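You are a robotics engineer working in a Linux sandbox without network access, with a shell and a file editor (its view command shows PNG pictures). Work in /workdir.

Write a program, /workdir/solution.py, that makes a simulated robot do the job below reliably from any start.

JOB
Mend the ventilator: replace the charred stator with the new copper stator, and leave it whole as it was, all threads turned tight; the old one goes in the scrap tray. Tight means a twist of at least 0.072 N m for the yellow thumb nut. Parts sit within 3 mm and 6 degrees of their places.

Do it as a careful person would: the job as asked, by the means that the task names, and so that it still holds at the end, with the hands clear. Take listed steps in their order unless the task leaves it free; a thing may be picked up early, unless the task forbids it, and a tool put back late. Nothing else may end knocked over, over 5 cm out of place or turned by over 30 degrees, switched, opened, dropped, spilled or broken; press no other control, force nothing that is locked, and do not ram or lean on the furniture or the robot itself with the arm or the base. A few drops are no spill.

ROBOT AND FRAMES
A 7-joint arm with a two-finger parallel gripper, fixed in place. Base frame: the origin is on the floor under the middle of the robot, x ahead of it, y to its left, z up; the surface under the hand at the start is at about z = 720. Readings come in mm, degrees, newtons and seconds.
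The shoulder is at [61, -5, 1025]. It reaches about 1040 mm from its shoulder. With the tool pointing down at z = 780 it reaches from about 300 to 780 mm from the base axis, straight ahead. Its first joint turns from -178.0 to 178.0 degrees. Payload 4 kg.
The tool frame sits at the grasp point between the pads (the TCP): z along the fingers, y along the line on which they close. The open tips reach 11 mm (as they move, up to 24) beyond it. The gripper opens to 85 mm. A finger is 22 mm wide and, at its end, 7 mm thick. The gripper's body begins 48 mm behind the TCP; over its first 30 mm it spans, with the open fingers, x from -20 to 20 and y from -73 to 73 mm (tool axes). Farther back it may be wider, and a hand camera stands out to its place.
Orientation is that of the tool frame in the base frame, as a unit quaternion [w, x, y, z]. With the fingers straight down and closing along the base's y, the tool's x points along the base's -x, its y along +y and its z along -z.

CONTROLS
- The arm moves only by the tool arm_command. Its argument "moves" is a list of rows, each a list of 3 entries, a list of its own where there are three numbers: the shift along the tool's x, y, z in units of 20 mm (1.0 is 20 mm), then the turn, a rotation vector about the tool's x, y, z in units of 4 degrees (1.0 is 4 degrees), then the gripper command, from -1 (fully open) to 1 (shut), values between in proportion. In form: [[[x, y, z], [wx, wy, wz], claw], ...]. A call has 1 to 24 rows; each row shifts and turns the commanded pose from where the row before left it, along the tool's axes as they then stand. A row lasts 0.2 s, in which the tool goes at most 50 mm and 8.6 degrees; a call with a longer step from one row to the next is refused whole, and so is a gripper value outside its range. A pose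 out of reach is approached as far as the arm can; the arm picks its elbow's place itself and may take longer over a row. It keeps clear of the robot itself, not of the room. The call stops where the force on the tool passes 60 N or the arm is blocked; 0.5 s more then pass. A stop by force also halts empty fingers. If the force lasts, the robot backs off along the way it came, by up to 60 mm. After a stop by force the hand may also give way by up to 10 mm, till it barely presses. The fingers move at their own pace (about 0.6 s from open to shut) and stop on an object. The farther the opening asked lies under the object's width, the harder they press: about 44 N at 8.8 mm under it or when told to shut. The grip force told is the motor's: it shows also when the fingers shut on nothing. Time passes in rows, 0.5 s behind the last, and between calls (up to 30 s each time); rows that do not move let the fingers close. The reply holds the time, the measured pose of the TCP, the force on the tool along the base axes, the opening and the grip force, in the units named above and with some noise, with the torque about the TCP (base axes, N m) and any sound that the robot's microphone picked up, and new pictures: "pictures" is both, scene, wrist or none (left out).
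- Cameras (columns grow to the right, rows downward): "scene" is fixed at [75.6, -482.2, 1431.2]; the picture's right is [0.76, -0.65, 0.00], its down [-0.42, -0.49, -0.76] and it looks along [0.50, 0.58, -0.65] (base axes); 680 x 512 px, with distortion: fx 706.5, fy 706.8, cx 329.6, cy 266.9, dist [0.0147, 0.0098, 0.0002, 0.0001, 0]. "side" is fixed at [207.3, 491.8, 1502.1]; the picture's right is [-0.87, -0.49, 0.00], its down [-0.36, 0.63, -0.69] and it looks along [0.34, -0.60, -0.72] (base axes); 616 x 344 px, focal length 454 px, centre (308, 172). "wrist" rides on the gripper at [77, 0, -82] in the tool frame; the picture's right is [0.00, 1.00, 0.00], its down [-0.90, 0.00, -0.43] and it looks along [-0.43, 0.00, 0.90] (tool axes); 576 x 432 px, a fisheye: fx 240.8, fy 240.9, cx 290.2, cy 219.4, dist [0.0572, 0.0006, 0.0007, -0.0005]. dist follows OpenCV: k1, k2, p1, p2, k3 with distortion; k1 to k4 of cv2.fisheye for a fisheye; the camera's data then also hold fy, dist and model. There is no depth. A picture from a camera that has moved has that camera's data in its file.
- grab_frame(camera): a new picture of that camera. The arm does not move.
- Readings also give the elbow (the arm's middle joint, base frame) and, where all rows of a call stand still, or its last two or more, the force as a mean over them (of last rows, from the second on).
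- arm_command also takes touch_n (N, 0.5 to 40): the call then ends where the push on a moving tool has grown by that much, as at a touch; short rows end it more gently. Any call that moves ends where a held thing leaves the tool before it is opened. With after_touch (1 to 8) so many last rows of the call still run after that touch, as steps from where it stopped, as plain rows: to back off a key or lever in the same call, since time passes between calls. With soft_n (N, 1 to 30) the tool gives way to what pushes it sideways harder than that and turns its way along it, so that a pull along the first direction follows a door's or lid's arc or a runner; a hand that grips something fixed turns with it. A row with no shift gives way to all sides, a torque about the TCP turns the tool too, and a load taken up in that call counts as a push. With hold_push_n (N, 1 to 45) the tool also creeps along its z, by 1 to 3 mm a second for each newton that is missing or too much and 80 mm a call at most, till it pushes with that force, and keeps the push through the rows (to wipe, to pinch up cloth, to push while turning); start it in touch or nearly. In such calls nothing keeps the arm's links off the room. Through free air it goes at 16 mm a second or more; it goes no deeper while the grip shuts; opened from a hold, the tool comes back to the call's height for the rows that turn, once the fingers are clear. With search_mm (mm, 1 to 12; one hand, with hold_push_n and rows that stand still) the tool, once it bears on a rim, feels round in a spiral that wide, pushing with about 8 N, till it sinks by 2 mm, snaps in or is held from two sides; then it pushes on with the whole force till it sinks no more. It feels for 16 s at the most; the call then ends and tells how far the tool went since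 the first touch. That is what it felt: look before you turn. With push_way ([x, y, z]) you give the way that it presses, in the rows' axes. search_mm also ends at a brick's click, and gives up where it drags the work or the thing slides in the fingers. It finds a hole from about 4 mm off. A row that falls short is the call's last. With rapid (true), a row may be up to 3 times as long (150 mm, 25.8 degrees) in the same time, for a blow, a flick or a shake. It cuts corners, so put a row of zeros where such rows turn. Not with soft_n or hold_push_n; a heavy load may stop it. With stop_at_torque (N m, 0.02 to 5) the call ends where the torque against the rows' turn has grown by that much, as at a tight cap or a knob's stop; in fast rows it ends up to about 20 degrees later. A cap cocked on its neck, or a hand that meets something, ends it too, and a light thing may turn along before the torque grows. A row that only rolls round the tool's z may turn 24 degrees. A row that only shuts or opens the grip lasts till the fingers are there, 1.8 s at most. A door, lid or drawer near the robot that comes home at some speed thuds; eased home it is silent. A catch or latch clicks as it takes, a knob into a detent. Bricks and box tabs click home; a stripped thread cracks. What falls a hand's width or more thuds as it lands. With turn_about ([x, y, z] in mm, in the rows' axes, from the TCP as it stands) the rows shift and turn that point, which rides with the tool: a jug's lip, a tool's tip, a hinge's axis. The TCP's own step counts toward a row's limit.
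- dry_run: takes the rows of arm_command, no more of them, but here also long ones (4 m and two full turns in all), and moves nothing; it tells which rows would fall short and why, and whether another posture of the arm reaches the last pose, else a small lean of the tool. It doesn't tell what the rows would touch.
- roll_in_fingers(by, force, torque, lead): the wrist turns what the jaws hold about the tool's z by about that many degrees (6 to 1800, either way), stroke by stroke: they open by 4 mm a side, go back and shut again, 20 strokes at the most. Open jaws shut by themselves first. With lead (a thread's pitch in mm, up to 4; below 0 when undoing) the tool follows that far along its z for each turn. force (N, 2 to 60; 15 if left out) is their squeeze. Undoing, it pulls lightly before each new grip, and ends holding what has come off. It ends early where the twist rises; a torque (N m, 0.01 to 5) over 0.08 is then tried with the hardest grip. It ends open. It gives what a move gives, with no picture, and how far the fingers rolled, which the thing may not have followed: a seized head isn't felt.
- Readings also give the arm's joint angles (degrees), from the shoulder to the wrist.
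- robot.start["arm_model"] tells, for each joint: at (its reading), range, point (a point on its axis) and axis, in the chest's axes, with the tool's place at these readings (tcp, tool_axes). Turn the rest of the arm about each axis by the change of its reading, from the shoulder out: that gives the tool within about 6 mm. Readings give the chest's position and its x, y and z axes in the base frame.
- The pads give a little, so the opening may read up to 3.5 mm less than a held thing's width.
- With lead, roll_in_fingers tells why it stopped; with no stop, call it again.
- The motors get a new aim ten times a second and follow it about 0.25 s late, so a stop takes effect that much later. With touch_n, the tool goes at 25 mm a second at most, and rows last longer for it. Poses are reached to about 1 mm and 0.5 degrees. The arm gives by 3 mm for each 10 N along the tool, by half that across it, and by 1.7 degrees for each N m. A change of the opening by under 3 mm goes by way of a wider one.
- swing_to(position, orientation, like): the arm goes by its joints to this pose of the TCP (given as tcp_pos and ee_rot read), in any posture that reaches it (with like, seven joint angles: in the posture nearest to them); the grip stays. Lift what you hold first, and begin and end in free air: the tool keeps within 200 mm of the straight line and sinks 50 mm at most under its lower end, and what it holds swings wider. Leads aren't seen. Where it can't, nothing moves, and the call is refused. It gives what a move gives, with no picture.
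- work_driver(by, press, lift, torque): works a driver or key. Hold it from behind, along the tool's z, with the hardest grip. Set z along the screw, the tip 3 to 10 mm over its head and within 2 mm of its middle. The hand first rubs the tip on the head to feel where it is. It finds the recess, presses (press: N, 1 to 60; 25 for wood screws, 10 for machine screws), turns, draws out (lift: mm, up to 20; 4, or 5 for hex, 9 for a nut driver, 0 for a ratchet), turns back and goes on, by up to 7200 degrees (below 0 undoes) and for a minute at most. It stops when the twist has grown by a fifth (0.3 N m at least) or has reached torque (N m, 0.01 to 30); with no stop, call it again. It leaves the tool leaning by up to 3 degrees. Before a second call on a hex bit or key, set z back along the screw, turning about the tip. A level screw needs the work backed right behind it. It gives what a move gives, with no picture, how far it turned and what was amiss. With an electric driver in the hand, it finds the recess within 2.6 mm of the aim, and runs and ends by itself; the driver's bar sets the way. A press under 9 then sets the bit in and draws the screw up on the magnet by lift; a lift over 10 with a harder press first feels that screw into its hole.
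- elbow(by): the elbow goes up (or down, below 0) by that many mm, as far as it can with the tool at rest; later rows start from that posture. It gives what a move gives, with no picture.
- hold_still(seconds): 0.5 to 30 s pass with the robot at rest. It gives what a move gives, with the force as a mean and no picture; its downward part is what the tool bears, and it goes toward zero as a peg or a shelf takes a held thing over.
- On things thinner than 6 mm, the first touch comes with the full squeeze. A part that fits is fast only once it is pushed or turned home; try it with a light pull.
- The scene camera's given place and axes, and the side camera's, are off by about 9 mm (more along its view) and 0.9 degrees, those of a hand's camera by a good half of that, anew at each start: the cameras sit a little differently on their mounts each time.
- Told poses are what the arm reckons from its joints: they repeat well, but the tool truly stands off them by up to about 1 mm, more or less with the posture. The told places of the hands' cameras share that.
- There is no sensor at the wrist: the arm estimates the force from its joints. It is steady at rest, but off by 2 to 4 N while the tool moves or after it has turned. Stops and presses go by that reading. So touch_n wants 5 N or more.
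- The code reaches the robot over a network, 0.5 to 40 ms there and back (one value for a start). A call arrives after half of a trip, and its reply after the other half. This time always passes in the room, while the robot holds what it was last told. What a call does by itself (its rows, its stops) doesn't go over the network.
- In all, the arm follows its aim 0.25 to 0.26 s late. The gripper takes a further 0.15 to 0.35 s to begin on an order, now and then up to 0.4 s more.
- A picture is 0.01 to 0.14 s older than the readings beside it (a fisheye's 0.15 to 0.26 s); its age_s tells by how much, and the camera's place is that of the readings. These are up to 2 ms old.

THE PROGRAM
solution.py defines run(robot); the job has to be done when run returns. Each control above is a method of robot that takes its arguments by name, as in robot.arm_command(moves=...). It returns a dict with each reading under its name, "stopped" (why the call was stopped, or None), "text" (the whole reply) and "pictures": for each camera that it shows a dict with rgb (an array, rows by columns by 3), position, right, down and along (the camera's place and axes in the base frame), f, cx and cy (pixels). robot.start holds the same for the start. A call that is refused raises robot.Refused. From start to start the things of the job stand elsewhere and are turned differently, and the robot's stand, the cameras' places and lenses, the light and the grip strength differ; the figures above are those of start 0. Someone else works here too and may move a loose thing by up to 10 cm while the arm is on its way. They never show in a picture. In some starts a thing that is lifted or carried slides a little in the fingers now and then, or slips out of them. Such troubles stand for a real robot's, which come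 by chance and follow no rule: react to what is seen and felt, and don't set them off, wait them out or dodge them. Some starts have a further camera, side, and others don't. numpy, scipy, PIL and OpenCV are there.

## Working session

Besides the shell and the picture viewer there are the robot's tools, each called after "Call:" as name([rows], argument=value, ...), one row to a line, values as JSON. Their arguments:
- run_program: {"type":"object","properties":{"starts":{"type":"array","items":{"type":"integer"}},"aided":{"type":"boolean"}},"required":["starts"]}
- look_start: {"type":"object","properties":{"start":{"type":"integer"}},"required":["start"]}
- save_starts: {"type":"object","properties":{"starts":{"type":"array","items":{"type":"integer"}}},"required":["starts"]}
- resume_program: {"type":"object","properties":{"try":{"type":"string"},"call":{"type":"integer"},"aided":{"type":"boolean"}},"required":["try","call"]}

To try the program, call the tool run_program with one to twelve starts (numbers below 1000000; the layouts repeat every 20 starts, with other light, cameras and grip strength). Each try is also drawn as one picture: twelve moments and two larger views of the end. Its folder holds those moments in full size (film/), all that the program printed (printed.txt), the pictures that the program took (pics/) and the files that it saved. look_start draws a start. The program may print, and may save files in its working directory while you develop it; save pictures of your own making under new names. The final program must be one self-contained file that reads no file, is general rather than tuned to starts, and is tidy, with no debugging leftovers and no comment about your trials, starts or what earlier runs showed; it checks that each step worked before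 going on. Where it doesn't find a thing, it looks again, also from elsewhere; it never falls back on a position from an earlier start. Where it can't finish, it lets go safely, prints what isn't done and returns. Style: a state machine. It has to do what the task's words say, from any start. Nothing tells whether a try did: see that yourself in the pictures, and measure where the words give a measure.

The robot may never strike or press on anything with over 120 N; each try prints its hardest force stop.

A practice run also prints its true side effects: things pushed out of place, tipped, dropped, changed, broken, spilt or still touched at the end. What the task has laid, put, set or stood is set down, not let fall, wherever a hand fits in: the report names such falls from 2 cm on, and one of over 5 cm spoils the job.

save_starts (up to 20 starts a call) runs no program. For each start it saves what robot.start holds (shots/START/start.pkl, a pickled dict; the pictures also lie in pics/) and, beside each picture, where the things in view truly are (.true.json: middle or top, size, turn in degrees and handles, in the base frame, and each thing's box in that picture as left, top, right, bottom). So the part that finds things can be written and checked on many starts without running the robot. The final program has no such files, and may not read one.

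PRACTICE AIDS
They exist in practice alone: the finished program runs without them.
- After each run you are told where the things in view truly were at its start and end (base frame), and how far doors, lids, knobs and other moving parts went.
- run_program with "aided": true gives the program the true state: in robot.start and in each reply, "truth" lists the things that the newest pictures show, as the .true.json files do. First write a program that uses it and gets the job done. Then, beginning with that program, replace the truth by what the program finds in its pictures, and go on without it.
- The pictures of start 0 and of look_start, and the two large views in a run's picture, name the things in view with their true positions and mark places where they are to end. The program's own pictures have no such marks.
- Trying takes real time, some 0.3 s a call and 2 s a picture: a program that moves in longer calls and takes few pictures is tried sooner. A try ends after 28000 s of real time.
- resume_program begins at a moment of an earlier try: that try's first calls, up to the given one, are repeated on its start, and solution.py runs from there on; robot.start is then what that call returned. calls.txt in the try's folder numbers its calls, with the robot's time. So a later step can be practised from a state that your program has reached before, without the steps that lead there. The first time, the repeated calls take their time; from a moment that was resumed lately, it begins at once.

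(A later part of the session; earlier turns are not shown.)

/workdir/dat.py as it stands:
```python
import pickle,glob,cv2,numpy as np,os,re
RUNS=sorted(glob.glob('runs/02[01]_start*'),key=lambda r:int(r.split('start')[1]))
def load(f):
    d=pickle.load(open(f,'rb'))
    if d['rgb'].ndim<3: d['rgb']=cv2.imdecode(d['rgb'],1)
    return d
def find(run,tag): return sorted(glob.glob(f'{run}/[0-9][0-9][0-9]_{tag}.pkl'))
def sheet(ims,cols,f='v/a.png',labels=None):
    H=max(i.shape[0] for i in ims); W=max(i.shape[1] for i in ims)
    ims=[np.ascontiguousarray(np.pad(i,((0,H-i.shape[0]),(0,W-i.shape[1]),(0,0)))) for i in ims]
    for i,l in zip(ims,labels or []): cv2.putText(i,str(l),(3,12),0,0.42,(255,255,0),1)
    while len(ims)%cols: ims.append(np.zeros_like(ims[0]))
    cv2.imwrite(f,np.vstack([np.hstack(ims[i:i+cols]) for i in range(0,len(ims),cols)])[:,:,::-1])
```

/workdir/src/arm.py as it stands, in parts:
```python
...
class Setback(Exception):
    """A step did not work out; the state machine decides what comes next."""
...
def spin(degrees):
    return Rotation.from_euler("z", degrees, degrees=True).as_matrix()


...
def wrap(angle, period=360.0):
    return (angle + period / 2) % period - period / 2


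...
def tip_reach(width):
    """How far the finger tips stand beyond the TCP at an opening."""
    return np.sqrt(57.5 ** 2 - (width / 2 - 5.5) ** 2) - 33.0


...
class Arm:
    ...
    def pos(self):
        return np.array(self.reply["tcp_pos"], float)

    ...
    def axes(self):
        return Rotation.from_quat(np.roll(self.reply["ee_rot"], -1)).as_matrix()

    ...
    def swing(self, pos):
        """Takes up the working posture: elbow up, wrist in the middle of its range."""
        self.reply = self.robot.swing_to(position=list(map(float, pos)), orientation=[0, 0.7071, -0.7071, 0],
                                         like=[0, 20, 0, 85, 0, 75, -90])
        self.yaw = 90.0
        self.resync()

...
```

View /workdir/v/a.png

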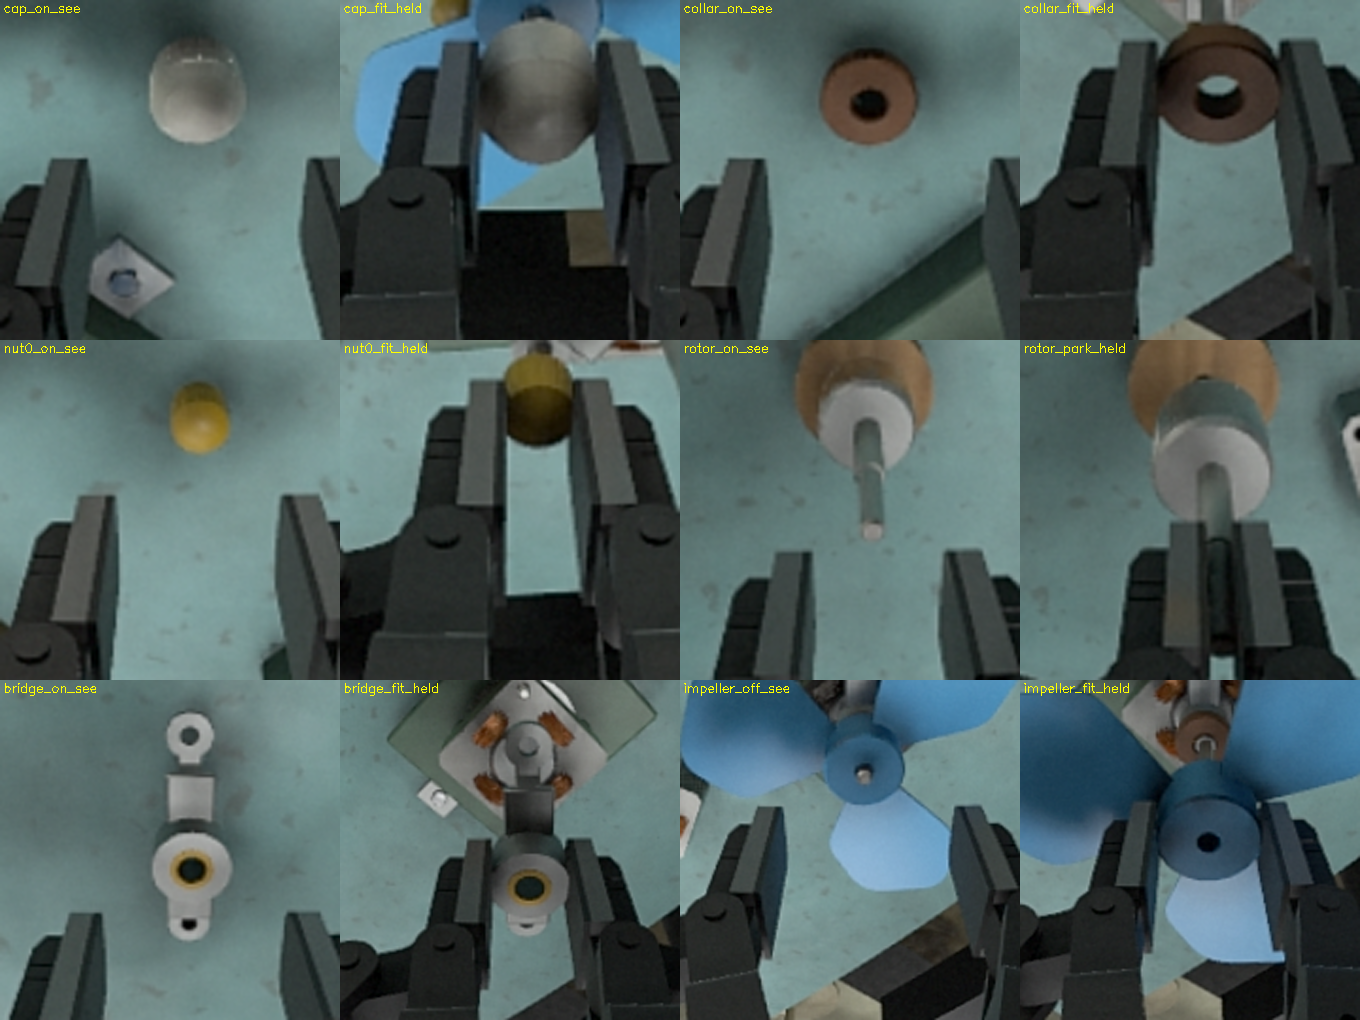

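```bash
cd /workdir; cat > src/head.py <<'EOF'
import itertools
from dataclasses import dataclass, field

import cv2
import numpy as np
from scipy.optimize import least_squares, minimize
from scipy.spatial.transform import Rotation

EOF
cat > src/camera.py <<'EOF'
# ---------------------------------------------------------------- pictures


def sample(image, pixels):
    """Bilinear look-up at an array of (column, row) pairs; zero outside the picture."""
    flat = np.float32(pixels).reshape(-1, 2)
    padded = np.pad(flat, ((0, -len(flat) % 1000), (0, 0))).reshape(-1, 1000, 2)
    found = cv2.remap(image, padded, None, cv2.INTER_LINEAR).reshape(-1, *image.shape[2:])
    return found[:len(flat)].reshape(pixels.shape[:-1] + image.shape[2:])


def smooth(image, sigma):
    return cv2.GaussianBlur(np.float32(image), (0, 0), sigma)


def ground_grid(centre, half, step, z):
    span = np.arange(-half, half + step / 2, step)
    x, y = np.meshgrid(centre[0] + span, centre[1] + span, indexing="ij")
    return np.stack([x, y, np.full_like(x, z)], -1)


class View:
    """One picture: its geometry, and its colours measured against those of the table."""

    def __init__(self, picture, mount=None):
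        self.told_pos = np.array(picture["position"], float)
        self.told_axes = Rotation.from_matrix(
            np.array([picture["right"], picture["down"], picture["along"]], float).T).as_matrix()
        self.focal = np.array([picture["f"], picture.get("fy", picture["f"])])
        self.centre = np.array([picture["cx"], picture["cy"]])
        self.lens = np.r_[np.array(picture["dist"])[::-1], 1.0]
        self.remount(np.zeros(6) if mount is None else mount)

        light = np.log(np.float32(picture["rgb"]) + 12)
        colour = np.dstack([light.mean(2), light[..., 0] - light[..., 1], light[..., 2] - light[..., 1]])
        soft = smooth(colour, 1.5)
        teal = (soft[..., 0] > 3.9) & (soft[..., 1] < -0.08) & (soft[..., 1] > -0.7) & (np.abs(soft[..., 2]) < 0.25)
        self.colour = colour - (np.median(soft[teal], axis=0) if teal.any() else np.float32([4.9, -0.3, 0.0]))
        self.soft = smooth(self.colour, 1.0)
        self.table = (np.hypot(self.soft[..., 1], 1.4 * self.soft[..., 2]) < 0.13) & (self.soft[..., 0] > -1.0)
        self.edge_maps = {}

    def remount(self, mount):
        """Applies the camera's shift (mm) and turn (degrees) on its mount."""
        self.pos = self.told_pos + self.told_axes @ mount[:3]
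        self.axes = self.told_axes @ Rotation.from_rotvec(mount[3:], degrees=True).as_matrix()

    def pixels(self, points):
        local = (np.asarray(points, float) - self.pos) @ self.axes
        radius = np.maximum(np.hypot(local[..., 0], local[..., 1]), 1e-9)
        angle = np.arctan2(radius, local[..., 2])
        scale = angle * np.polyval(self.lens, angle * angle) / radius
        return local[..., :2] * scale[..., None] * self.focal + self.centre

    def rays(self, pixels):
        plane = (np.asarray(pixels, float) - self.centre) / self.focal
        angle = radius = np.maximum(np.hypot(plane[..., 0], plane[..., 1]), 1e-9)
        for _ in range(6):
            angle = radius / np.polyval(self.lens, angle * angle)
        sideways = plane * (np.sin(angle) / radius)[..., None]
        return np.concatenate([sideways, np.cos(angle)[..., None]], -1) @ self.axes.T

    def on_level(self, pixels, z):
        rays = self.rays(pixels)
        return self.pos + rays * ((z - self.pos[2]) / rays[..., 2])[..., None]

    def shows(self, pixels):
        """True where a pixel lies inside the image circle and clear of the fingers."""
        across, row = np.abs(pixels[..., 0] - self.centre[0]), pixels[..., 1]
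        inside = (np.linalg.norm(pixels - self.centre, axis=-1) < 262) & (row > 2)
        return inside & ((row < 255) | ((across > 150) & (row < 320)))

    def edges(self, sigma):
        """The colour gradients' structure tensor (xx, xy, yy) at one scale."""
        if sigma not in self.edge_maps:
            rows, columns = np.gradient(smooth(self.colour, sigma) * np.float32([1.0, 1.6, 1.2]), axis=(0, 1))
            tensor = np.dstack([(columns * columns).sum(2), (columns * rows).sum(2), (rows * rows).sum(2)])
            self.edge_maps[sigma] = np.float32(tensor * (1 + sigma * sigma))
        return self.edge_maps[sigma]


def match_speckles(first, second, grid, patch, reach):
    """Pairs of table points at which two flattened pictures show the same speckles."""
    pairs, spacing = [], grid[1, 0, 0] - grid[0, 0, 0]
    places = range(patch + reach, len(grid) - patch - reach, patch)
    for i, j in itertools.product(places, places):
        window = np.s_[i - patch:i + patch + 1, j - patch:j + patch + 1]
        if min(first[1][window].mean(), second[1][window].mean()) < 0.8:
            continue
        around = np.s_[i - patch - reach:i + patch + reach + 1, j - patch - reach:j + patch + reach + 1]
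        fit = cv2.matchTemplate(second[0][around], first[0][window], cv2.TM_CCOEFF_NORMED)
        _, best, _, (b, a) = cv2.minMaxLoc(fit)
        if best > 0.5 and 0 < a < 2 * reach and 0 < b < 2 * reach:
            before, after = fit[[a - 1, a], [b, b - 1]], fit[[a + 1, a], [b, b + 1]]
            shift = np.array([a, b]) - reach + 0.5 * (before - after) / (before + after - 2 * best - 1e-9)
            pairs.append((grid[i, j], grid[i, j] + np.r_[shift * spacing, 0]))
    return np.array(pairs)


def calibrate(views, centre, table):
    """Finds how the hand camera sits on its mount, by making all views agree on the table's speckles."""
    mount = np.zeros(6)
    for spacing, reach, patch in ((1.2, 24, 22), (0.7, 7, 26), (0.7, 4, 26)):
        grid, flat = ground_grid(centre, 260, spacing, table), []
        for view in views:
            view.remount(mount)
            pixels = view.pixels(grid)
            clean = sample(np.float32(cv2.erode(np.uint8(view.table), np.ones((5, 5)))), pixels) > 0.99
            clean = np.float32(clean & (np.linalg.norm(pixels - view.centre, axis=-1) < 230))
            shade = sample(np.ascontiguousarray(view.colour[..., 0]), pixels)
            wide = smooth(shade * clean, 5 / spacing) / (smooth(clean, 5 / spacing) + 1e-6)
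            flat.append(((smooth(shade, 1 / spacing) - wide) * clean, clean))
        links = []
        for i, j in itertools.combinations(range(len(views)), 2):
            pairs = match_speckles(flat[i], flat[j], grid, patch, reach)
            if len(pairs):
                links.append((views[i], views[i].pixels(pairs[:, 0]), views[j], views[j].pixels(pairs[:, 1])))
        if len(links) < 3:
            raise Setback("the table shows too little to calibrate the hand camera")

        def misfit(trial):
            for view in views:
                view.remount(trial)
            return np.concatenate([(one.on_level(here, table) - other.on_level(there, table))[:, :2].ravel()
                                   for one, here, other, there in links])

        mount = least_squares(misfit, mount, loss="soft_l1", f_scale=0.4).x
    errors = np.abs(misfit(mount))
    if len(errors) < 100 or np.median(errors) > 1.0:
        raise Setback("the hand camera's views do not agree")
    return mount
EOF
cat >> dat.py <<'EOF'
def lib(*names):
    g={}; exec(compile(''.join(open(f'src/{n}.py').read()+'\n' for n in ('head','arm','camera')+names),'lib','exec'),g); return g
def tr(d,name): return [t for t in d['truth'] if t['name']==name]
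def centre(run): return np.array(tr(load(find(run,'survey')[2]),'white nose cap')[0]['centre'][:2]+[0.])
EOF
cat > t_cal.py <<'EOF'
from dat import *; import time
globals().update(lib()); np.set_printoptions(suppress=True,precision=2)
M={}
for r in RUNS:
    C=centre(r); t=time.time()
    V=[View(load(f)) for f in find(r,'survey')]
    m=calibrate(V,C,720); t=time.time()-t
    V2=V+[View(load(f)) for tag in('cap_park_after','collar_park_after','nut0_park_after','nut0_see','nut1_see') for f in find(r,tag)]
    m2=calibrate(V2,C,720); M[r]=(m,m2)
    print(r[5:],m,m2-m,round(t,1))
pickle.dump(M,open('mounts.pkl','wb'))
EOF
python3 t_cal.py
```

```text
021_start0 [-5.94 -2.13  2.65  0.62  0.12 -0.5 ] [-0.28 -0.29 -0.03 -0.04  0.02  0.03] 3.6
021_start1 [ 5.71 -1.76 -0.72  0.25  0.45 -0.09] [-0.18 -0.51  0.32 -0.06  0.    0.05] 3.6
020_start2 [-5.36 -0.9  -0.13  0.35  0.19  0.07] [-0.5  -0.25  0.46 -0.03  0.    0.14] 3.3
021_start3 [ 3.85 -2.49 10.51 -0.36 -0.22  0.11] [-0.69 -0.28  0.14 -0.04  0.07  0.06] 2.9
021_start5 [ -1.31   8.02 -10.11   0.67   0.27  -0.33] [ 0.03 -0.2   0.13 -0.02 -0.02  0.01] 3.5
020_start6 [-3.15  2.15 -3.57 -0.35 -0.47  0.11] [-0.42 -0.21  0.31 -0.01  0.03  0.05] 3.0
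020_start8 [-2.24 -6.74  3.4   0.51  0.37  0.48] [-0.27  0.11  0.58  0.04  0.02  0.05] 2.9
021_start9 [-4.02  2.52 -2.93 -0.23 -0.13  0.04] [-0.43 -0.15  0.21 -0.01  0.05  0.03] 2.7
021_start11 [-1.04  3.26  3.03 -0.25 -0.38  0.05] [-0.46  0.1  -0.18  0.01  0.04  0.04] 3.1
021_start13 [ -0.35   2.41 -13.12  -0.23   0.24   0.02] [-0.52 -0.29  0.43 -0.03  0.04  0.04] 2.8
021_start14 [-1.89 -4.45 -0.69 -0.46 -0.55 -0.03] [-0.45 -0.15  0.4   0.    0.05 -0.  ] 4.6
021_start15 [-1.08 -3.42 -1.34 -0.15 -0.07 -0.23] [-0.13 -0.59  0.08 -0.05  0.03 -0.02] 3.8
021_start16 [ 2.67  2.33 -9.31  0.02  0.   -0.26] [-0.4  -0.44  0.31 -0.05  0.04  0.03] 4.0
021_start17 [ 3.54  1.34  7.19  0.07 -0.51  0.08] [-0.28 -0.07 -0.17 -0.01  0.03  0.01] 2.9
021_start18 [-2.89  0.5  -8.62  0.25 -0.08 -0.06] [-0.23  0.08 -0.28  0.01  0.01  0.03] 3.7
```

```bash
cd /workdir
cat > t_imp.py <<'EOF'
from dat import *
globals().update(lib()); M=pickle.load(open('mounts.pkl','rb'))
r='runs/021_start9'; C=centre(r); m=M[r][1]
ims=[]
fs=find(r,'survey')[:1]+find(r,'survey')[2:5]+find(r,'cap_off_see')+find(r,'impeller_off_see')
for f in fs:
    d=load(f); v=View(d,m); g=ground_grid(C,80,0.4,831)
    im=sample(np.float32(d['rgb']),v.pixels(g)).clip(0,255).astype(np.uint8).transpose(1,0,2)[::-1].copy()
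    for k in range(-80,81,20):
        for j in range(-80,81,20): cv2.circle(im,(int(200+k/.4),int(200-j/.4)),1,(255,0,0),-1)
    ims.append(im)
sheet(ims,3)
EOF
python3 t_imp.py
```

```text
(no output)
```

View /workdir/v/a.png

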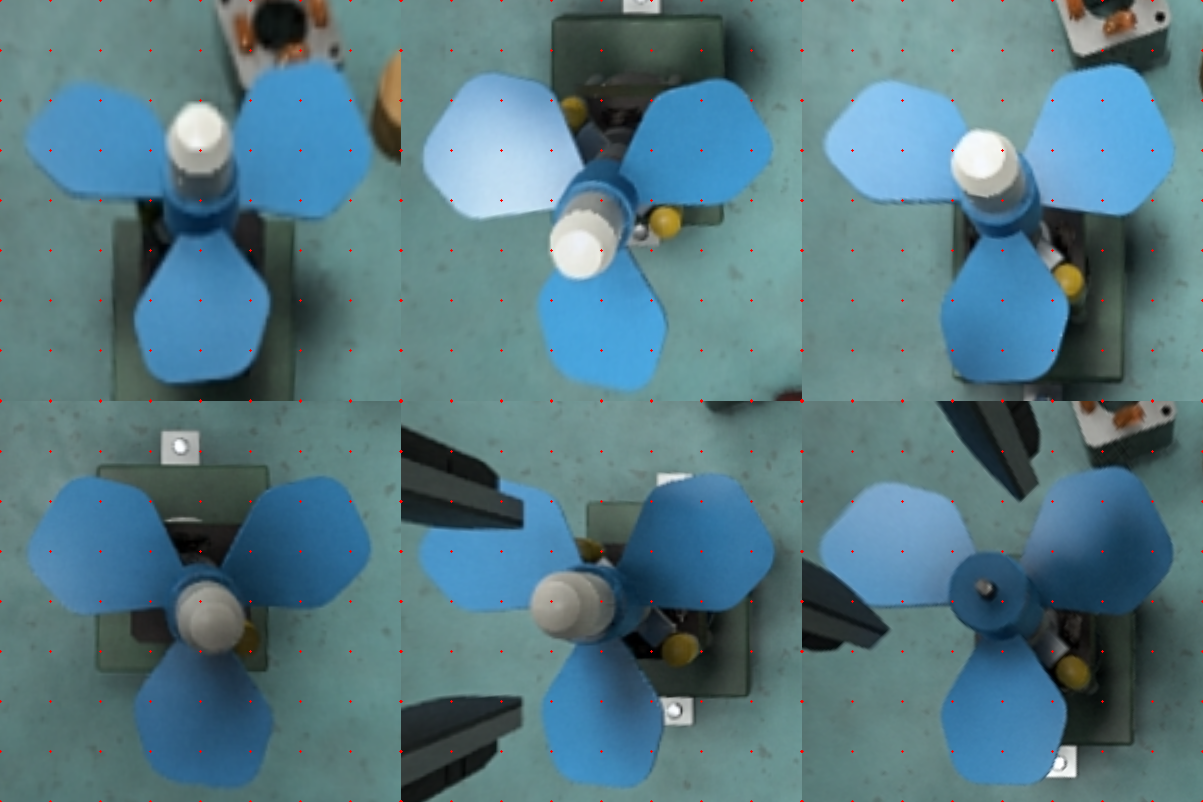

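```bash
cd /workdir; python3 - <<'EOF'
s=open('src/camera.py').read()
s=s.replace('''    def __init__(self, picture, mount=None):
        self.told_pos''','''    def __init__(self, picture, hand=None, mount=None):
        self.hand = hand  # TCP, tool axes and opening, for the hand's camera
        self.told_pos''')
a=s.index("    def shows(self"); b=s.index("    def edges(self")
s=s[:a]+'''    def shows(self, points):
        """True for the points that lie in the picture and are not behind the gripper."""
        pixels = self.pixels(points)
        seen = (np.linalg.norm(pixels - self.centre, axis=-1) < 265) & (pixels[..., 1] > 2) & (pixels[..., 1] < 380)
        tcp, axes, width = self.hand
        eye, tips, half = (self.pos - tcp) @ axes, tip_reach(width), width / 2
        towards = (points - self.pos) @ axes + 1e-9
        for side, (depth, inner, outer, end) in itertools.product(
                (1, -1), ((11, 0.5, 8, tips), (13, 4, 26, tips - 8), (20, -half, 40, -30))):
            low = (np.array([-depth, side * (half + inner), -120]) - eye) / towards
            high = (np.array([depth, side * (half + outer), end]) - eye) / towards
            seen &= np.minimum(low, high).max(-1) > np.minimum(np.maximum(low, high).min(-1), 1)
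        return seen

'''+s[b:]
s=s.replace('''        self.edge_maps = {}
''','''        levels = np.exp(self.colour @ np.float32([[1, 1, 1], [2, -1, -1], [-1, -1, 2]] / np.array([[1], [3], [3]])))
        self.contrast = np.dstack([levels.mean(2), 1.6 * (levels[..., 0] - levels[..., 1]),
                                   1.4 * (levels[..., 2] - levels[..., 1])])
        self.edge_maps = {}
''')
s=s.replace("np.gradient(smooth(self.colour, sigma) * np.float32([1.0, 1.6, 1.2]), axis=(0, 1))","np.gradient(smooth(self.contrast, sigma), axis=(0, 1))")
open('src/camera.py','w').write(s)
EOF
cat > src/shapes.py <<'EOF'
# ---------------------------------------------------------------- shapes
# A shape maps points (its origin is the middle of its underside) to (signed distance, paint) pairs.

D = dict(cap_r=11.5,cap_z=15,cap_t=7,col_r=12,col_b=4.7,nut_r=7,nut_z=12,nut_t=4.5,rot_r=15,rot_0=9,rot_1=41,rot_s=77,
         br_r=11,br_b=4.3,br_br=6.5,br_0=11.3,br_a=14.3,br_w=6,br_l=24.5,br_e=8,br_h=3.2,br_t=4,br_lw=3.5,
         st_h=29,st_c=38.5,st_0=7.4,st_1=30,st_b=17,st_hole=3.2,co_0=16,co_1=24.3,co_w=10,
         im_r=15,im_b=3.3,bl_z=7,bl_k=0.2,bl_r=73,bl_w=26,bl_m=46,bl_0=9,bl_t=13,re_r=24,re_h=4.7,tr_w=60,tr_i=57,tr_h=28)


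def between(value, low, high):
    return np.maximum(low - value, value - high)


def both(*distances):
    return np.maximum.reduce(distances)


def cap_shape(x, y, z):
    r = np.hypot(x, y)
    slope = (D['cap_r'] - D['cap_t']) / (21 - D['cap_z'])
    return [(both(r - D['cap_r'], between(z, 0, 21), (r - D['cap_r'] + slope * (z - D['cap_z'])) / np.hypot(1, slope),
                  np.minimum(3.2 - r, 7 - z)), "white")]


def collar_shape(x, y, z):
    return [(both(between(np.hypot(x, y), D['col_b'], D['col_r']), between(z, 0, 8)), "brown")]


def nut_shape(x, y, z):
    r = np.hypot(x, y)
    slope = (D['nut_r'] - D['nut_t']) / (15 - D['nut_z'])
    return [(both(r - D['nut_r'], between(z, 0, 15), (r - D['nut_r'] + slope * (z - D['nut_z'])) / np.hypot(1, slope),
                  np.minimum(2.8 - r, 9 - z)), "yellow")]


def rotor_shape(x, y, z):
    r = np.hypot(x, y)
    return [(both(r - D['rot_r'], between(z, D['rot_0'], D['rot_1'])), "steel"), (both(r - 4, between(z, 0, D['rot_s'])), "steel"),
            (both(r - 3, between(z, 0, 105)), "steel")]


def bridge_shape(x, y, z):
    r, x, y = np.hypot(x, y), np.abs(x), np.abs(y)
    return [(both(between(r, D['br_br'], D['br_r']), between(z, D['br_0'], 26)), "steel"),
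            (both(between(r, D['br_b'], D['br_br']), between(z, D['br_0'], 26)), "brass"),
            (both(between(x, 8, D['br_l']), y - D['br_w'], between(z, D['br_0'], D['br_a'])), "steel"),
            (both(between(x, D['br_l'] - 3, D['br_l']), y - D['br_w'], between(z, 0, D['br_a'])), "steel"),
            (both(between(x, D['br_l'] - 1, 27), y - D['br_lw'], between(z, 0, D['br_t'])), "steel"),
            (both(between(np.hypot(x - 32.5, y), D['br_h'], D['br_e']), between(z, 0, D['br_t'])), "steel")]


def stator_shape(x, y, z, core="steel", coil="copper"):
    """The stud holes lie on the shape's x axis, which is a diagonal of the square."""
    u, v = np.abs(x + y) * 0.7071, np.abs(x - y) * 0.7071
    far, near = np.maximum(u, v), np.minimum(u, v)
    return [(both(far - D['st_h'], (u + v) * 0.7071 - D['st_c'], D['st_b'] - np.hypot(x, y), D['st_hole'] - np.hypot(np.abs(x) - 32.5, y),
                  between(z, D['st_0'], D['st_1'])), core),
            (both(between(far, D['co_0'], D['co_1']), near - D['co_w'], between(z, 0, 38), D['st_b'] - np.hypot(x, y)), coil)]


def charred_shape(x, y, z):
    return stator_shape(x, y, z, "soot", "soot")


def impeller_shape(x, y, z):
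    """One blade points along the shape's x axis."""
    r, angle = np.hypot(x, y), np.radians(wrap(np.degrees(np.arctan2(y, x)), 120))
    out, across = r * np.cos(angle), r * np.sin(angle)
    k0 = (D['bl_w'] - D['bl_0']) / (D['bl_m'] - 14); k1 = (D['bl_w'] - D['bl_t']) / (D['bl_r'] - D['bl_m'])
    blade = both(between(out, 10, D['bl_r']), (np.abs(across) - D['bl_w'] + k0 * (D['bl_m'] - out)) * 0.85,
                 (np.abs(across) - D['bl_w'] + k1 * (out - D['bl_m'])) * 0.85, (np.abs(z - D['bl_z'] - D['bl_k'] * across) - 1) * 0.9)
    return [(both(between(r, D['im_b'], D['im_r']), between(z, 0, 22)), "blue"), (blade, "blue")]


def rest_shape(x, y, z):
    return [(both(between(np.hypot(x, y), D['re_h'], D['re_r']), between(z, 0, 22)), "wood")]


def tray_shape(x, y, z):
    far = np.maximum(np.abs(x), np.abs(y))
    return [(both(between(far, D['tr_i'], D['tr_w']), between(z, 0, D['tr_h'])), "red"), (both(far - D['tr_i'], between(z, 0, 4)), "red")]


@dataclass(frozen=True)
class Kind:
    shape: object
    radius: float
    height: float
    period: float  # the turn after which it looks the same; 0 if it is round


KINDS = {
    "cap": Kind(cap_shape, 12, 21, 0),
    "impeller": Kind(impeller_shape, 76, 22, 120),
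    "collar": Kind(collar_shape, 12, 8, 0),
    "nut": Kind(nut_shape, 7, 15, 0),
    "bridge": Kind(bridge_shape, 41, 26, 180),
    "rotor": Kind(rotor_shape, 15, 105, 0),
    "old": Kind(charred_shape, 40, 38, 180),
    "new": Kind(stator_shape, 40, 38, 180),
    "rest": Kind(rest_shape, 24, 22, 0),
    "tray": Kind(tray_shape, 85, 28, 90),
}
EOF
cat > src/fit.py <<'EOF'
# ---------------------------------------------------------------- fitting shapes to pictures


def distance_to(kind, points):
    return np.minimum.reduce([distance for distance, _ in kind.shape(*points.T)])


class Sketch:
    """The edges and painted faces that a shape shows to a view, kept as points on the shape."""

    def __init__(self, view, kind, axes, origin, detail=150):
        self.view = view
        ring = np.radians(np.arange(0, 360, 30))
        hull = np.array([[1.05 * kind.radius * np.cos(a), 1.05 * kind.radius * np.sin(a), z]
                         for a in ring for z in (0, kind.height)])
        corners = view.pixels(origin + hull @ axes.T)
        low, high = np.maximum(corners.min(0) - 3, -40), np.minimum(corners.max(0) + 3, [616, 440])
        step = max(0.3, np.sqrt(np.prod(np.maximum(high - low, 1))) / detail)
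        pixels = np.stack(np.meshgrid(*(np.arange(a, max(b, a + 4 * step), step) for a, b in zip(low, high))), -1)
        eye, rays = (view.pos - origin) @ axes, view.rays(pixels) @ axes
        depth, normal, paint, names = self.trace(kind, eye, rays, np.linalg.norm(hull - eye, axis=1))
        solid = paint >= 0

        layers = np.dstack([solid * 1.5, normal, np.minimum(depth, 1e3) * solid / 25] + [paint == k for k in set(paint[solid])])
        down, right = np.gradient(smooth(layers, 1.2), axis=(0, 1))
        across = 0.5 * np.arctan2(2 * (down * right).sum(2), (right * right - down * down).sum(2))
        points, angles = [], []
        for one, other in ((np.s_[1:], np.s_[:-1]), (np.s_[:, 1:], np.s_[:, :-1])):
            gap = eye + rays[one] * depth[one][..., None] - (eye + rays[other] * depth[other][..., None])
            step_off = np.minimum(np.abs((gap * normal[one]).sum(2)), np.abs((gap * normal[other]).sum(2)))
            bend = (normal[one] * normal[other]).sum(2) < 0.6
            edge = (paint[one] != paint[other]) | (solid[one] & (bend | (step_off > 1.5)))
            points.append(eye + (rays[one] + rays[other])[edge] / 2 * np.minimum(depth[one], depth[other])[edge, None])
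            angles.append(across[one][edge])
        points, angles = np.concatenate(points), np.concatenate(angles)
        keep = self.pick(view.shows(origin + points @ axes.T), 600)
        self.edge_points, self.cover = points[keep], view.shows(origin + points @ axes.T).mean() if len(points) else 0
        self.edge_turn = np.stack([np.cos(2 * angles[keep]), np.sin(2 * angles[keep])], -1)

        faces = eye + rays[solid] * depth[solid][:, None]
        self.face_up = (normal[solid] @ axes.T)[:, 2]
        keep = self.pick(view.shows(origin + faces @ axes.T), 300)
        self.face_points, self.face_up = faces[keep], self.face_up[keep]
        self.face_paint = np.array(names)[paint[solid][keep]]

    @staticmethod
    def pick(wanted, count):
        return np.random.default_rng(0).permutation(np.flatnonzero(wanted))[:count]

    @staticmethod
    def trace(kind, eye, rays, hull_distances):
        """Marches rays to the surface; gives depth, normal and paint (-1 for a miss) for each."""
        flat = rays.reshape(-1, 3)
        depth = np.full(len(flat), max(5.0, hull_distances.min() - kind.radius - kind.height / 2))
        hit, live = np.zeros(len(flat), bool), np.arange(len(flat))
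        for _ in range(70):
            gap = distance_to(kind, eye + flat[live] * depth[live, None])
            depth[live] += gap
            hit[live[gap < 0.04]] = True
            live = live[(gap >= 0.04) & (depth[live] < hull_distances.max() + 2)]
        spots = eye + flat[hit] * depth[hit, None]
        solids = kind.shape(*spots.T)
        names = sorted({name for _, name in solids})
        normal, paint = np.zeros_like(flat), np.full(len(flat), -1)
        slope = np.stack([distance_to(kind, spots + d) - distance_to(kind, spots - d) for d in 0.06 * np.eye(3)], -1)
        normal[hit] = slope / (np.linalg.norm(slope, axis=1, keepdims=True) + 1e-9)
        paint[hit] = np.array([names.index(name) for _, name in solids])[np.argmin([d for d, _ in solids], axis=0)]
        depth[~hit] = 1e4
        return depth.reshape(rays.shape[:2]), normal.reshape(rays.shape), paint.reshape(rays.shape[:2]), names

    def edge_score(self, axes, origins, sigma, knee, count=None):
        """How well the picture's edges follow the shape's, for one origin or an array of them."""
        pixels = self.view.pixels(np.asarray(origins)[..., None, :] + self.edge_points[:count] @ axes.T)
        xx, xy, yy = np.moveaxis(sample(self.view.edges(sigma), pixels), -1, 0)
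        cos, sin = self.edge_turn[:count].T
        aligned, strength = (xx - yy) * cos + 2 * xy * sin, np.sqrt(xx + yy + 1e-8)
        return (aligned / (strength * (strength + knee))).sum(-1) / max(len(cos), 1)
EOF
cat >> dat.py <<'EOF'
NAMES=dict(cap='white nose cap',impeller='blue impeller',collar='brown oil collar',nut='yellow thumb nut',bridge='bearing bridge',rotor='small rotor',old='charred stator',new='copper stator',rest='rotor rest',tray='scrap tray',leaflet='ventilator leaflet')
from scipy.spatial.transform import Rotation as Rot
def hand(d): return (np.array(d['tcp'],float),Rot.from_quat(np.roll(d['q'],-1)).as_matrix(),d['w'])
def Rz(a): return Rot.from_euler('z',a,degrees=True).as_matrix()
HT=dict(cap=21,impeller=22,collar=8,nut=15,bridge=26,rotor=105,old=38,new=38,rest=22,tray=28)
YOFF=dict(impeller=0,bridge=45,old=45,new=45)
def true_pose(d,k,near=None):
    l=tr(d,NAMES[k])
    if not l: return None
    near=np.array(d['tcp']) if near is None else near
    t=min(l,key=lambda t:np.linalg.norm(np.array(t['centre'][:2])-near[:2]))
    p=np.array(t['centre'],float); p[2]=np.mean(t['foot_top_z'])-HT[k]/2
    if k=='impeller': p+=Rz(t['yaw']+90)@[0,10.7,0]
    return t['yaw']+YOFF.get(k,0),p,t['tilt']
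def overlay(d,v,pts,centre=None,half=60,size=330):
    u=v.pixels(pts); c=np.round((u.min(0)+u.max(0))/2 if centre is None else centre).astype(int)
    half=int(max(half,np.ptp(u,axis=0).max()*0.6)); x0,y0=c-half; sc=size/(2*half)
    im=np.pad(d['rgb'],((400,400),(400,400),(0,0)))[y0+400:y0+400+2*half,x0+400:x0+400+2*half]
    im=cv2.resize((255*(im/255.)**0.75).astype(np.uint8),(size,size),interpolation=cv2.INTER_CUBIC)
    for p in (u-[x0,y0]+0.5)*sc-0.5: cv2.circle(im,tuple(np.round(p*16).astype(int)),7,(255,0,60),-1,cv2.LINE_AA,4)
    return im
EOF
cat > t_ov.py <<'EOF'
from dat import *; import time
globals().update(lib('shapes','fit')); M=pickle.load(open('mounts.pkl','rb')); np.set_printoptions(suppress=True,precision=2)
r='runs/021_start9'; m=M[r][1]; ims=[]
for tag,k in [('cap_on_see','cap'),('cap_fit_held','cap'),('collar_on_see','collar'),('nut0_on_see','nut'),('nut0_fit_held','nut'),('rotor_on_see','rotor'),('bridge_on_see','bridge'),('bridge_park_held','bridge'),('new_on_see','new'),('impeller_on_see','impeller'),('nut0_see','rest'),('old_goal','tray')]:
    d=load(find(r,tag)[0]); v=View(d,hand(d),m); y,p,_=true_pose(d,k); t=time.time()
    s=Sketch(v,KINDS[k],spin(y),p); t=time.time()-t
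    o=minimize(lambda q:-s.edge_score(spin(y+q[2]*(KINDS[k].period>0)),p+[q[0],q[1],0],0.8,0.15),[0,0,0],method='Nelder-Mead',options=dict(initial_simplex=np.r_[np.zeros((1,3)),np.eye(3)],xatol=0.03,fatol=1e-4)); q=o.x
    print(tag,q,round(-o.fun,2),round(t,2),len(s.edge_points))
    ims.append(overlay(d,v,(p+[q[0],q[1],0]+s.edge_points@spin(y+q[2]*(KINDS[k].period>0)).T)[:260],half=25))
sheet(ims,4)
EOF
python3 t_ov.py
```

```text
cap_on_see [ 0.24 -0.84  0.1 ] 0.38 0.04 468
cap_fit_held [ 0.38 -0.4   0.03] 0.32 0.04 442
collar_on_see [ 0.45 -0.66  0.95] 0.48 0.03 600
nut0_on_see [ 0.17 -0.31  0.53] 0.58 0.02 312
nut0_fit_held [ 0.06 -0.69  0.5 ] 0.42 0.03 337
rotor_on_see [-0.07  0.72 -0.02] 0.35 0.03 600
bridge_on_see [-0.45  0.14  0.31] 0.41 0.03 600
bridge_park_held [ 0.39 -1.06  0.55] 0.33 0.03 600
new_on_see [ 0.58 -0.19  0.18] 0.28 0.06 600
impeller_on_see [-0.68 -0.2   3.06] 0.28 0.03 600
nut0_see [ 0.46 -1.2   0.6 ] 0.67 0.03 600
old_goal [-0.18 -0.07  0.04] 0.37 0.03 600
```

View /workdir/v/a.png

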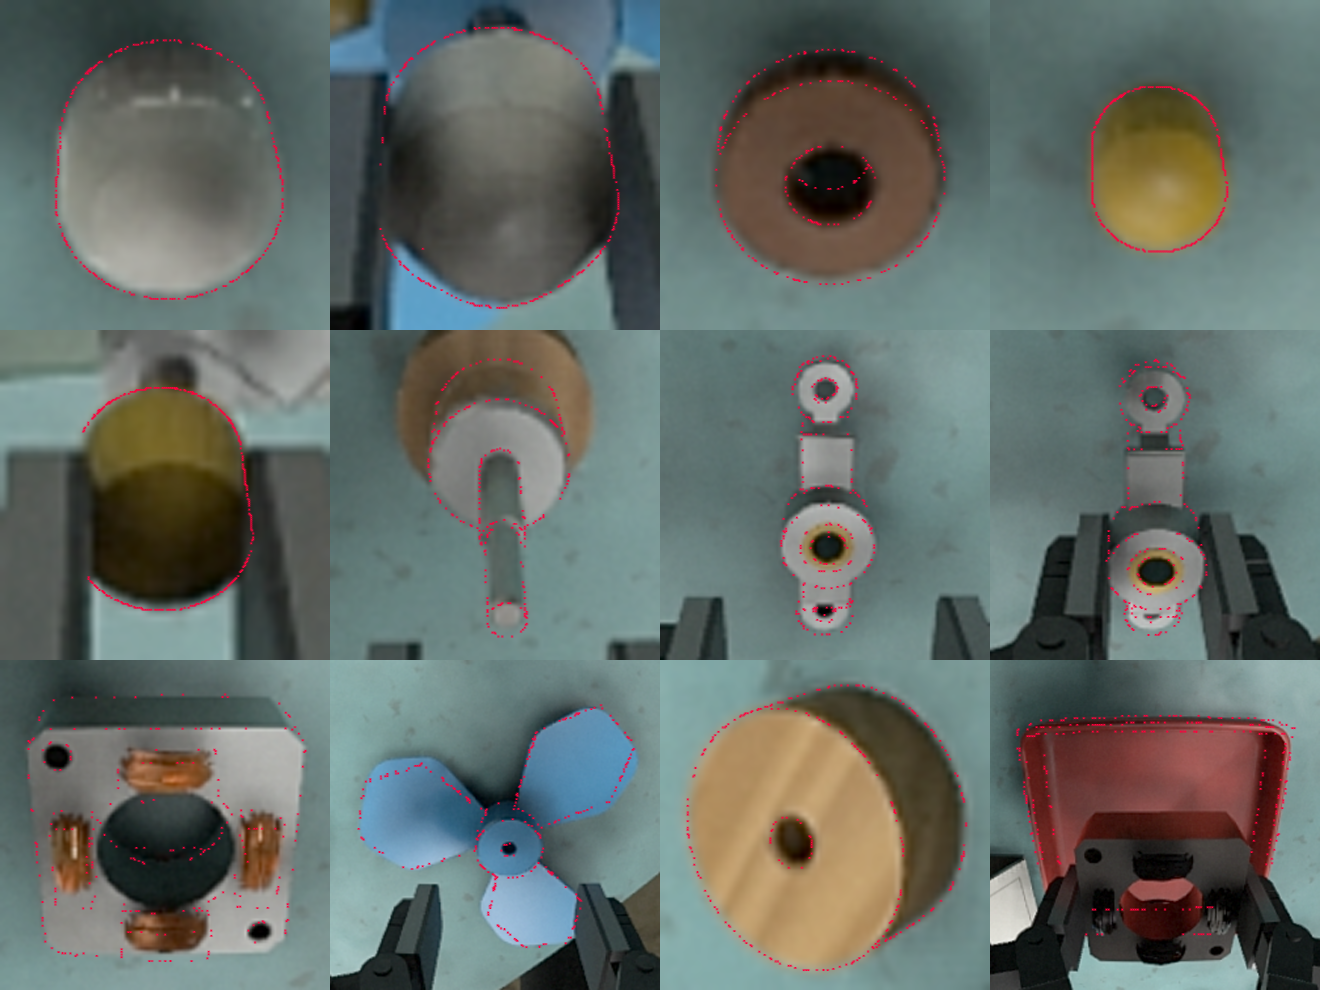

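```bash
cd /workdir && ls && wc -l src/*.py && cat src/head.py src/arm.py
```

```text
dat.py
e1.py
e10.py
e11.py
e12.py
e13.py
e14.py
e15.py
e16.py
e17.py
e2.py
e3.py
e4.py
e5.py
e6.py
e7.py
e8.py
e9.py
hdr.py
lib0.py
m0.npy
mounts.pkl
nutlib.py
ov.py
pics
runs
shots
show.py
solution.py
src
start0
t_cal.py
t_imp.py
t_ov.py
v
vis0.py
  147 src/arm.py
  143 src/camera.py
  215 src/collect.py
   77 src/fit.py
    8 src/head.py
  103 src/shapes.py
  693 total
import itertools
from dataclasses import dataclass, field

import cv2
import numpy as np
from scipy.optimize import least_squares, minimize
from scipy.spatial.transform import Rotation

# ---------------------------------------------------------------- the arm

FINGERS_DOWN = np.diag([-1.0, 1.0, -1.0])
STILL = [0.0, 0.0, 0.0]


class Setback(Exception):
    """A step did not work out; the state machine decides what comes next."""


class Dropped(Setback):
    """The part is no longer between the fingers."""


def spin(degrees):
    return Rotation.from_euler("z", degrees, degrees=True).as_matrix()


def attitude(yaw, pitch=0.0):
    """Tool axes: fingers down, tipped by pitch about the closing line, then turned by yaw."""
    return spin(yaw) @ Rotation.from_euler("y", -pitch, degrees=True).as_matrix() @ FINGERS_DOWN


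def wrap(angle, period=360.0):
    return (angle + period / 2) % period - period / 2


def heading(vector):
    return np.degrees(np.arctan2(vector[1], vector[0]))


def tip_reach(width):
    """How far the finger tips stand beyond the TCP at an opening."""
    return np.sqrt(57.5 ** 2 - (width / 2 - 5.5) ** 2) - 33.0


def claw_for(width):
    return float(np.clip(1 - width / 42.5, -1, 1))


class Arm:
    """Turns absolute poses into the robot's relative rows."""

    def __init__(self, robot):
        self.robot = robot
        self.reply = robot.start
        self.claw = claw_for(self.width)
        self.yaw = 180.0
        self.resync()

    @property
    def pos(self):
        return np.array(self.reply["tcp_pos"], float)

    @property
    def axes(self):
        return Rotation.from_quat(np.roll(self.reply["ee_rot"], -1)).as_matrix()

    @property
    def width(self):
        return self.reply["grip_width"]

    @property
    def squeeze(self):
        return self.reply["grasp_force"]

    def resync(self):
        """After a stop the commanded pose is the measured one."""
        self.aim, self.aim_axes = self.pos, self.axes
        self.yaw += wrap(heading(self.aim_axes[:, 1]) - 90 - self.yaw)
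        level = spin(-self.yaw) @ self.aim_axes[:, 2]
        self.pitch = np.degrees(np.arctan2(level[0], -level[2]))

    def send(self, rows, **options):
        """Runs rows; returns True if a touch or the push controller ended them."""
        for first in range(0, len(rows), 24):
            self.reply = self.robot.arm_command(moves=rows[first:first + 24], **options)
            why = self.reply["stopped"] or ""
            if why or "hold_push_n" in options or "out of reach" in self.reply["text"]:
                self.resync()
                if "left the tool" in why:
                    raise Dropped("it slipped out of the fingers")
                if not {"touch_n", "hold_push_n"} & set(options):
                    raise Setback("the arm was stopped: " + (why or "out of reach"))
                return True
        return False

    def move(self, pos=None, yaw=None, pitch=0.0, width=None, step=40.0, rest=0, **options):
        """Goes in a straight line. The yaw is not wrapped, so the wrist never winds up."""
        pos = self.aim if pos is None else np.asarray(pos, float)
        yaw = self.yaw if yaw is None else yaw
        if width is not None:
            self.claw = claw_for(width)
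        turn = np.hypot(yaw - self.yaw, pitch - self.pitch)
        count = int(max(1, np.ceil(np.linalg.norm(pos - self.aim) / step), np.ceil(turn / 7.5)))
        shift, axes, rows = (pos - self.aim) / count, self.aim_axes, []
        for share in np.arange(1, count + 1) / count:
            ahead = attitude(self.yaw + share * (yaw - self.yaw), self.pitch + share * (pitch - self.pitch))
            roll = Rotation.from_matrix(axes.T @ ahead).as_rotvec(degrees=True)
            rows.append([(axes.T @ shift / 20).tolist(), (roll / 4).tolist(), self.claw])
            axes = ahead
        self.aim, self.aim_axes, self.yaw, self.pitch = pos, axes, yaw, pitch
        return self.send(rows + [[STILL, STILL, self.claw]] * rest, **options)

    def to_height(self, z, **options):
        return self.move([self.aim[0], self.aim[1], z], pitch=self.pitch, **options)

    def touch_down(self, z, force=6.0):
        """Sinks towards z; returns True if something was met on the way."""
        return self.to_height(z, step=3.0, touch_n=force)

    def grip(self, width):
        self.claw = claw_for(width)
        self.send([[STILL, STILL, self.claw]] * 2)

    def feel_around(self, radius):
        """Bears down lightly and spirals until the held part sinks in."""
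        self.send([[STILL, STILL, self.claw]] * 2, hold_push_n=8, search_mm=radius)

    def swing(self, pos):
        """Takes up the working posture: elbow up, wrist in the middle of its range."""
        self.reply = self.robot.swing_to(position=list(map(float, pos)), orientation=[0, 0.7071, -0.7071, 0],
                                         like=[0, 20, 0, 85, 0, 75, -90])
        self.yaw = 90.0
        self.resync()

    def turn_rows(self, angle, claw, per_row=23.9):
        count = int(np.ceil(abs(angle) / per_row))
        return [[STILL, [0.0, 0.0, -angle / count / 4], claw]] * count

    def turn_about(self, lever, angle, rest=0):
        """Turns about an upright axis that lies lever mm along the tool's x."""
        pivot = self.aim + lever * self.aim_axes[:, 0]
        self.yaw += angle
        self.aim_axes = spin(angle) @ self.aim_axes
        self.aim = pivot - lever * self.aim_axes[:, 0]
        self.send(self.turn_rows(angle, self.claw) + [[STILL, STILL, self.claw]] * rest,
                  turn_about=[lever, 0, 0], rapid=True)

    def strokes(self, lever, angle, count, shut, clear):
        """Grips, turns about that axis, lets go and turns back, count times."""
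        shut, self.claw = claw_for(shut), claw_for(clear)
        stroke = ([[STILL, STILL, shut]] + self.turn_rows(angle, shut)
                  + [[STILL, STILL, self.claw]] + self.turn_rows(-angle, self.claw))
        per_call = 24 // len(stroke)
        for done in range(0, count, per_call):
            self.send(stroke * min(per_call, count - done), turn_about=[lever, 0, 0], rapid=True)
```

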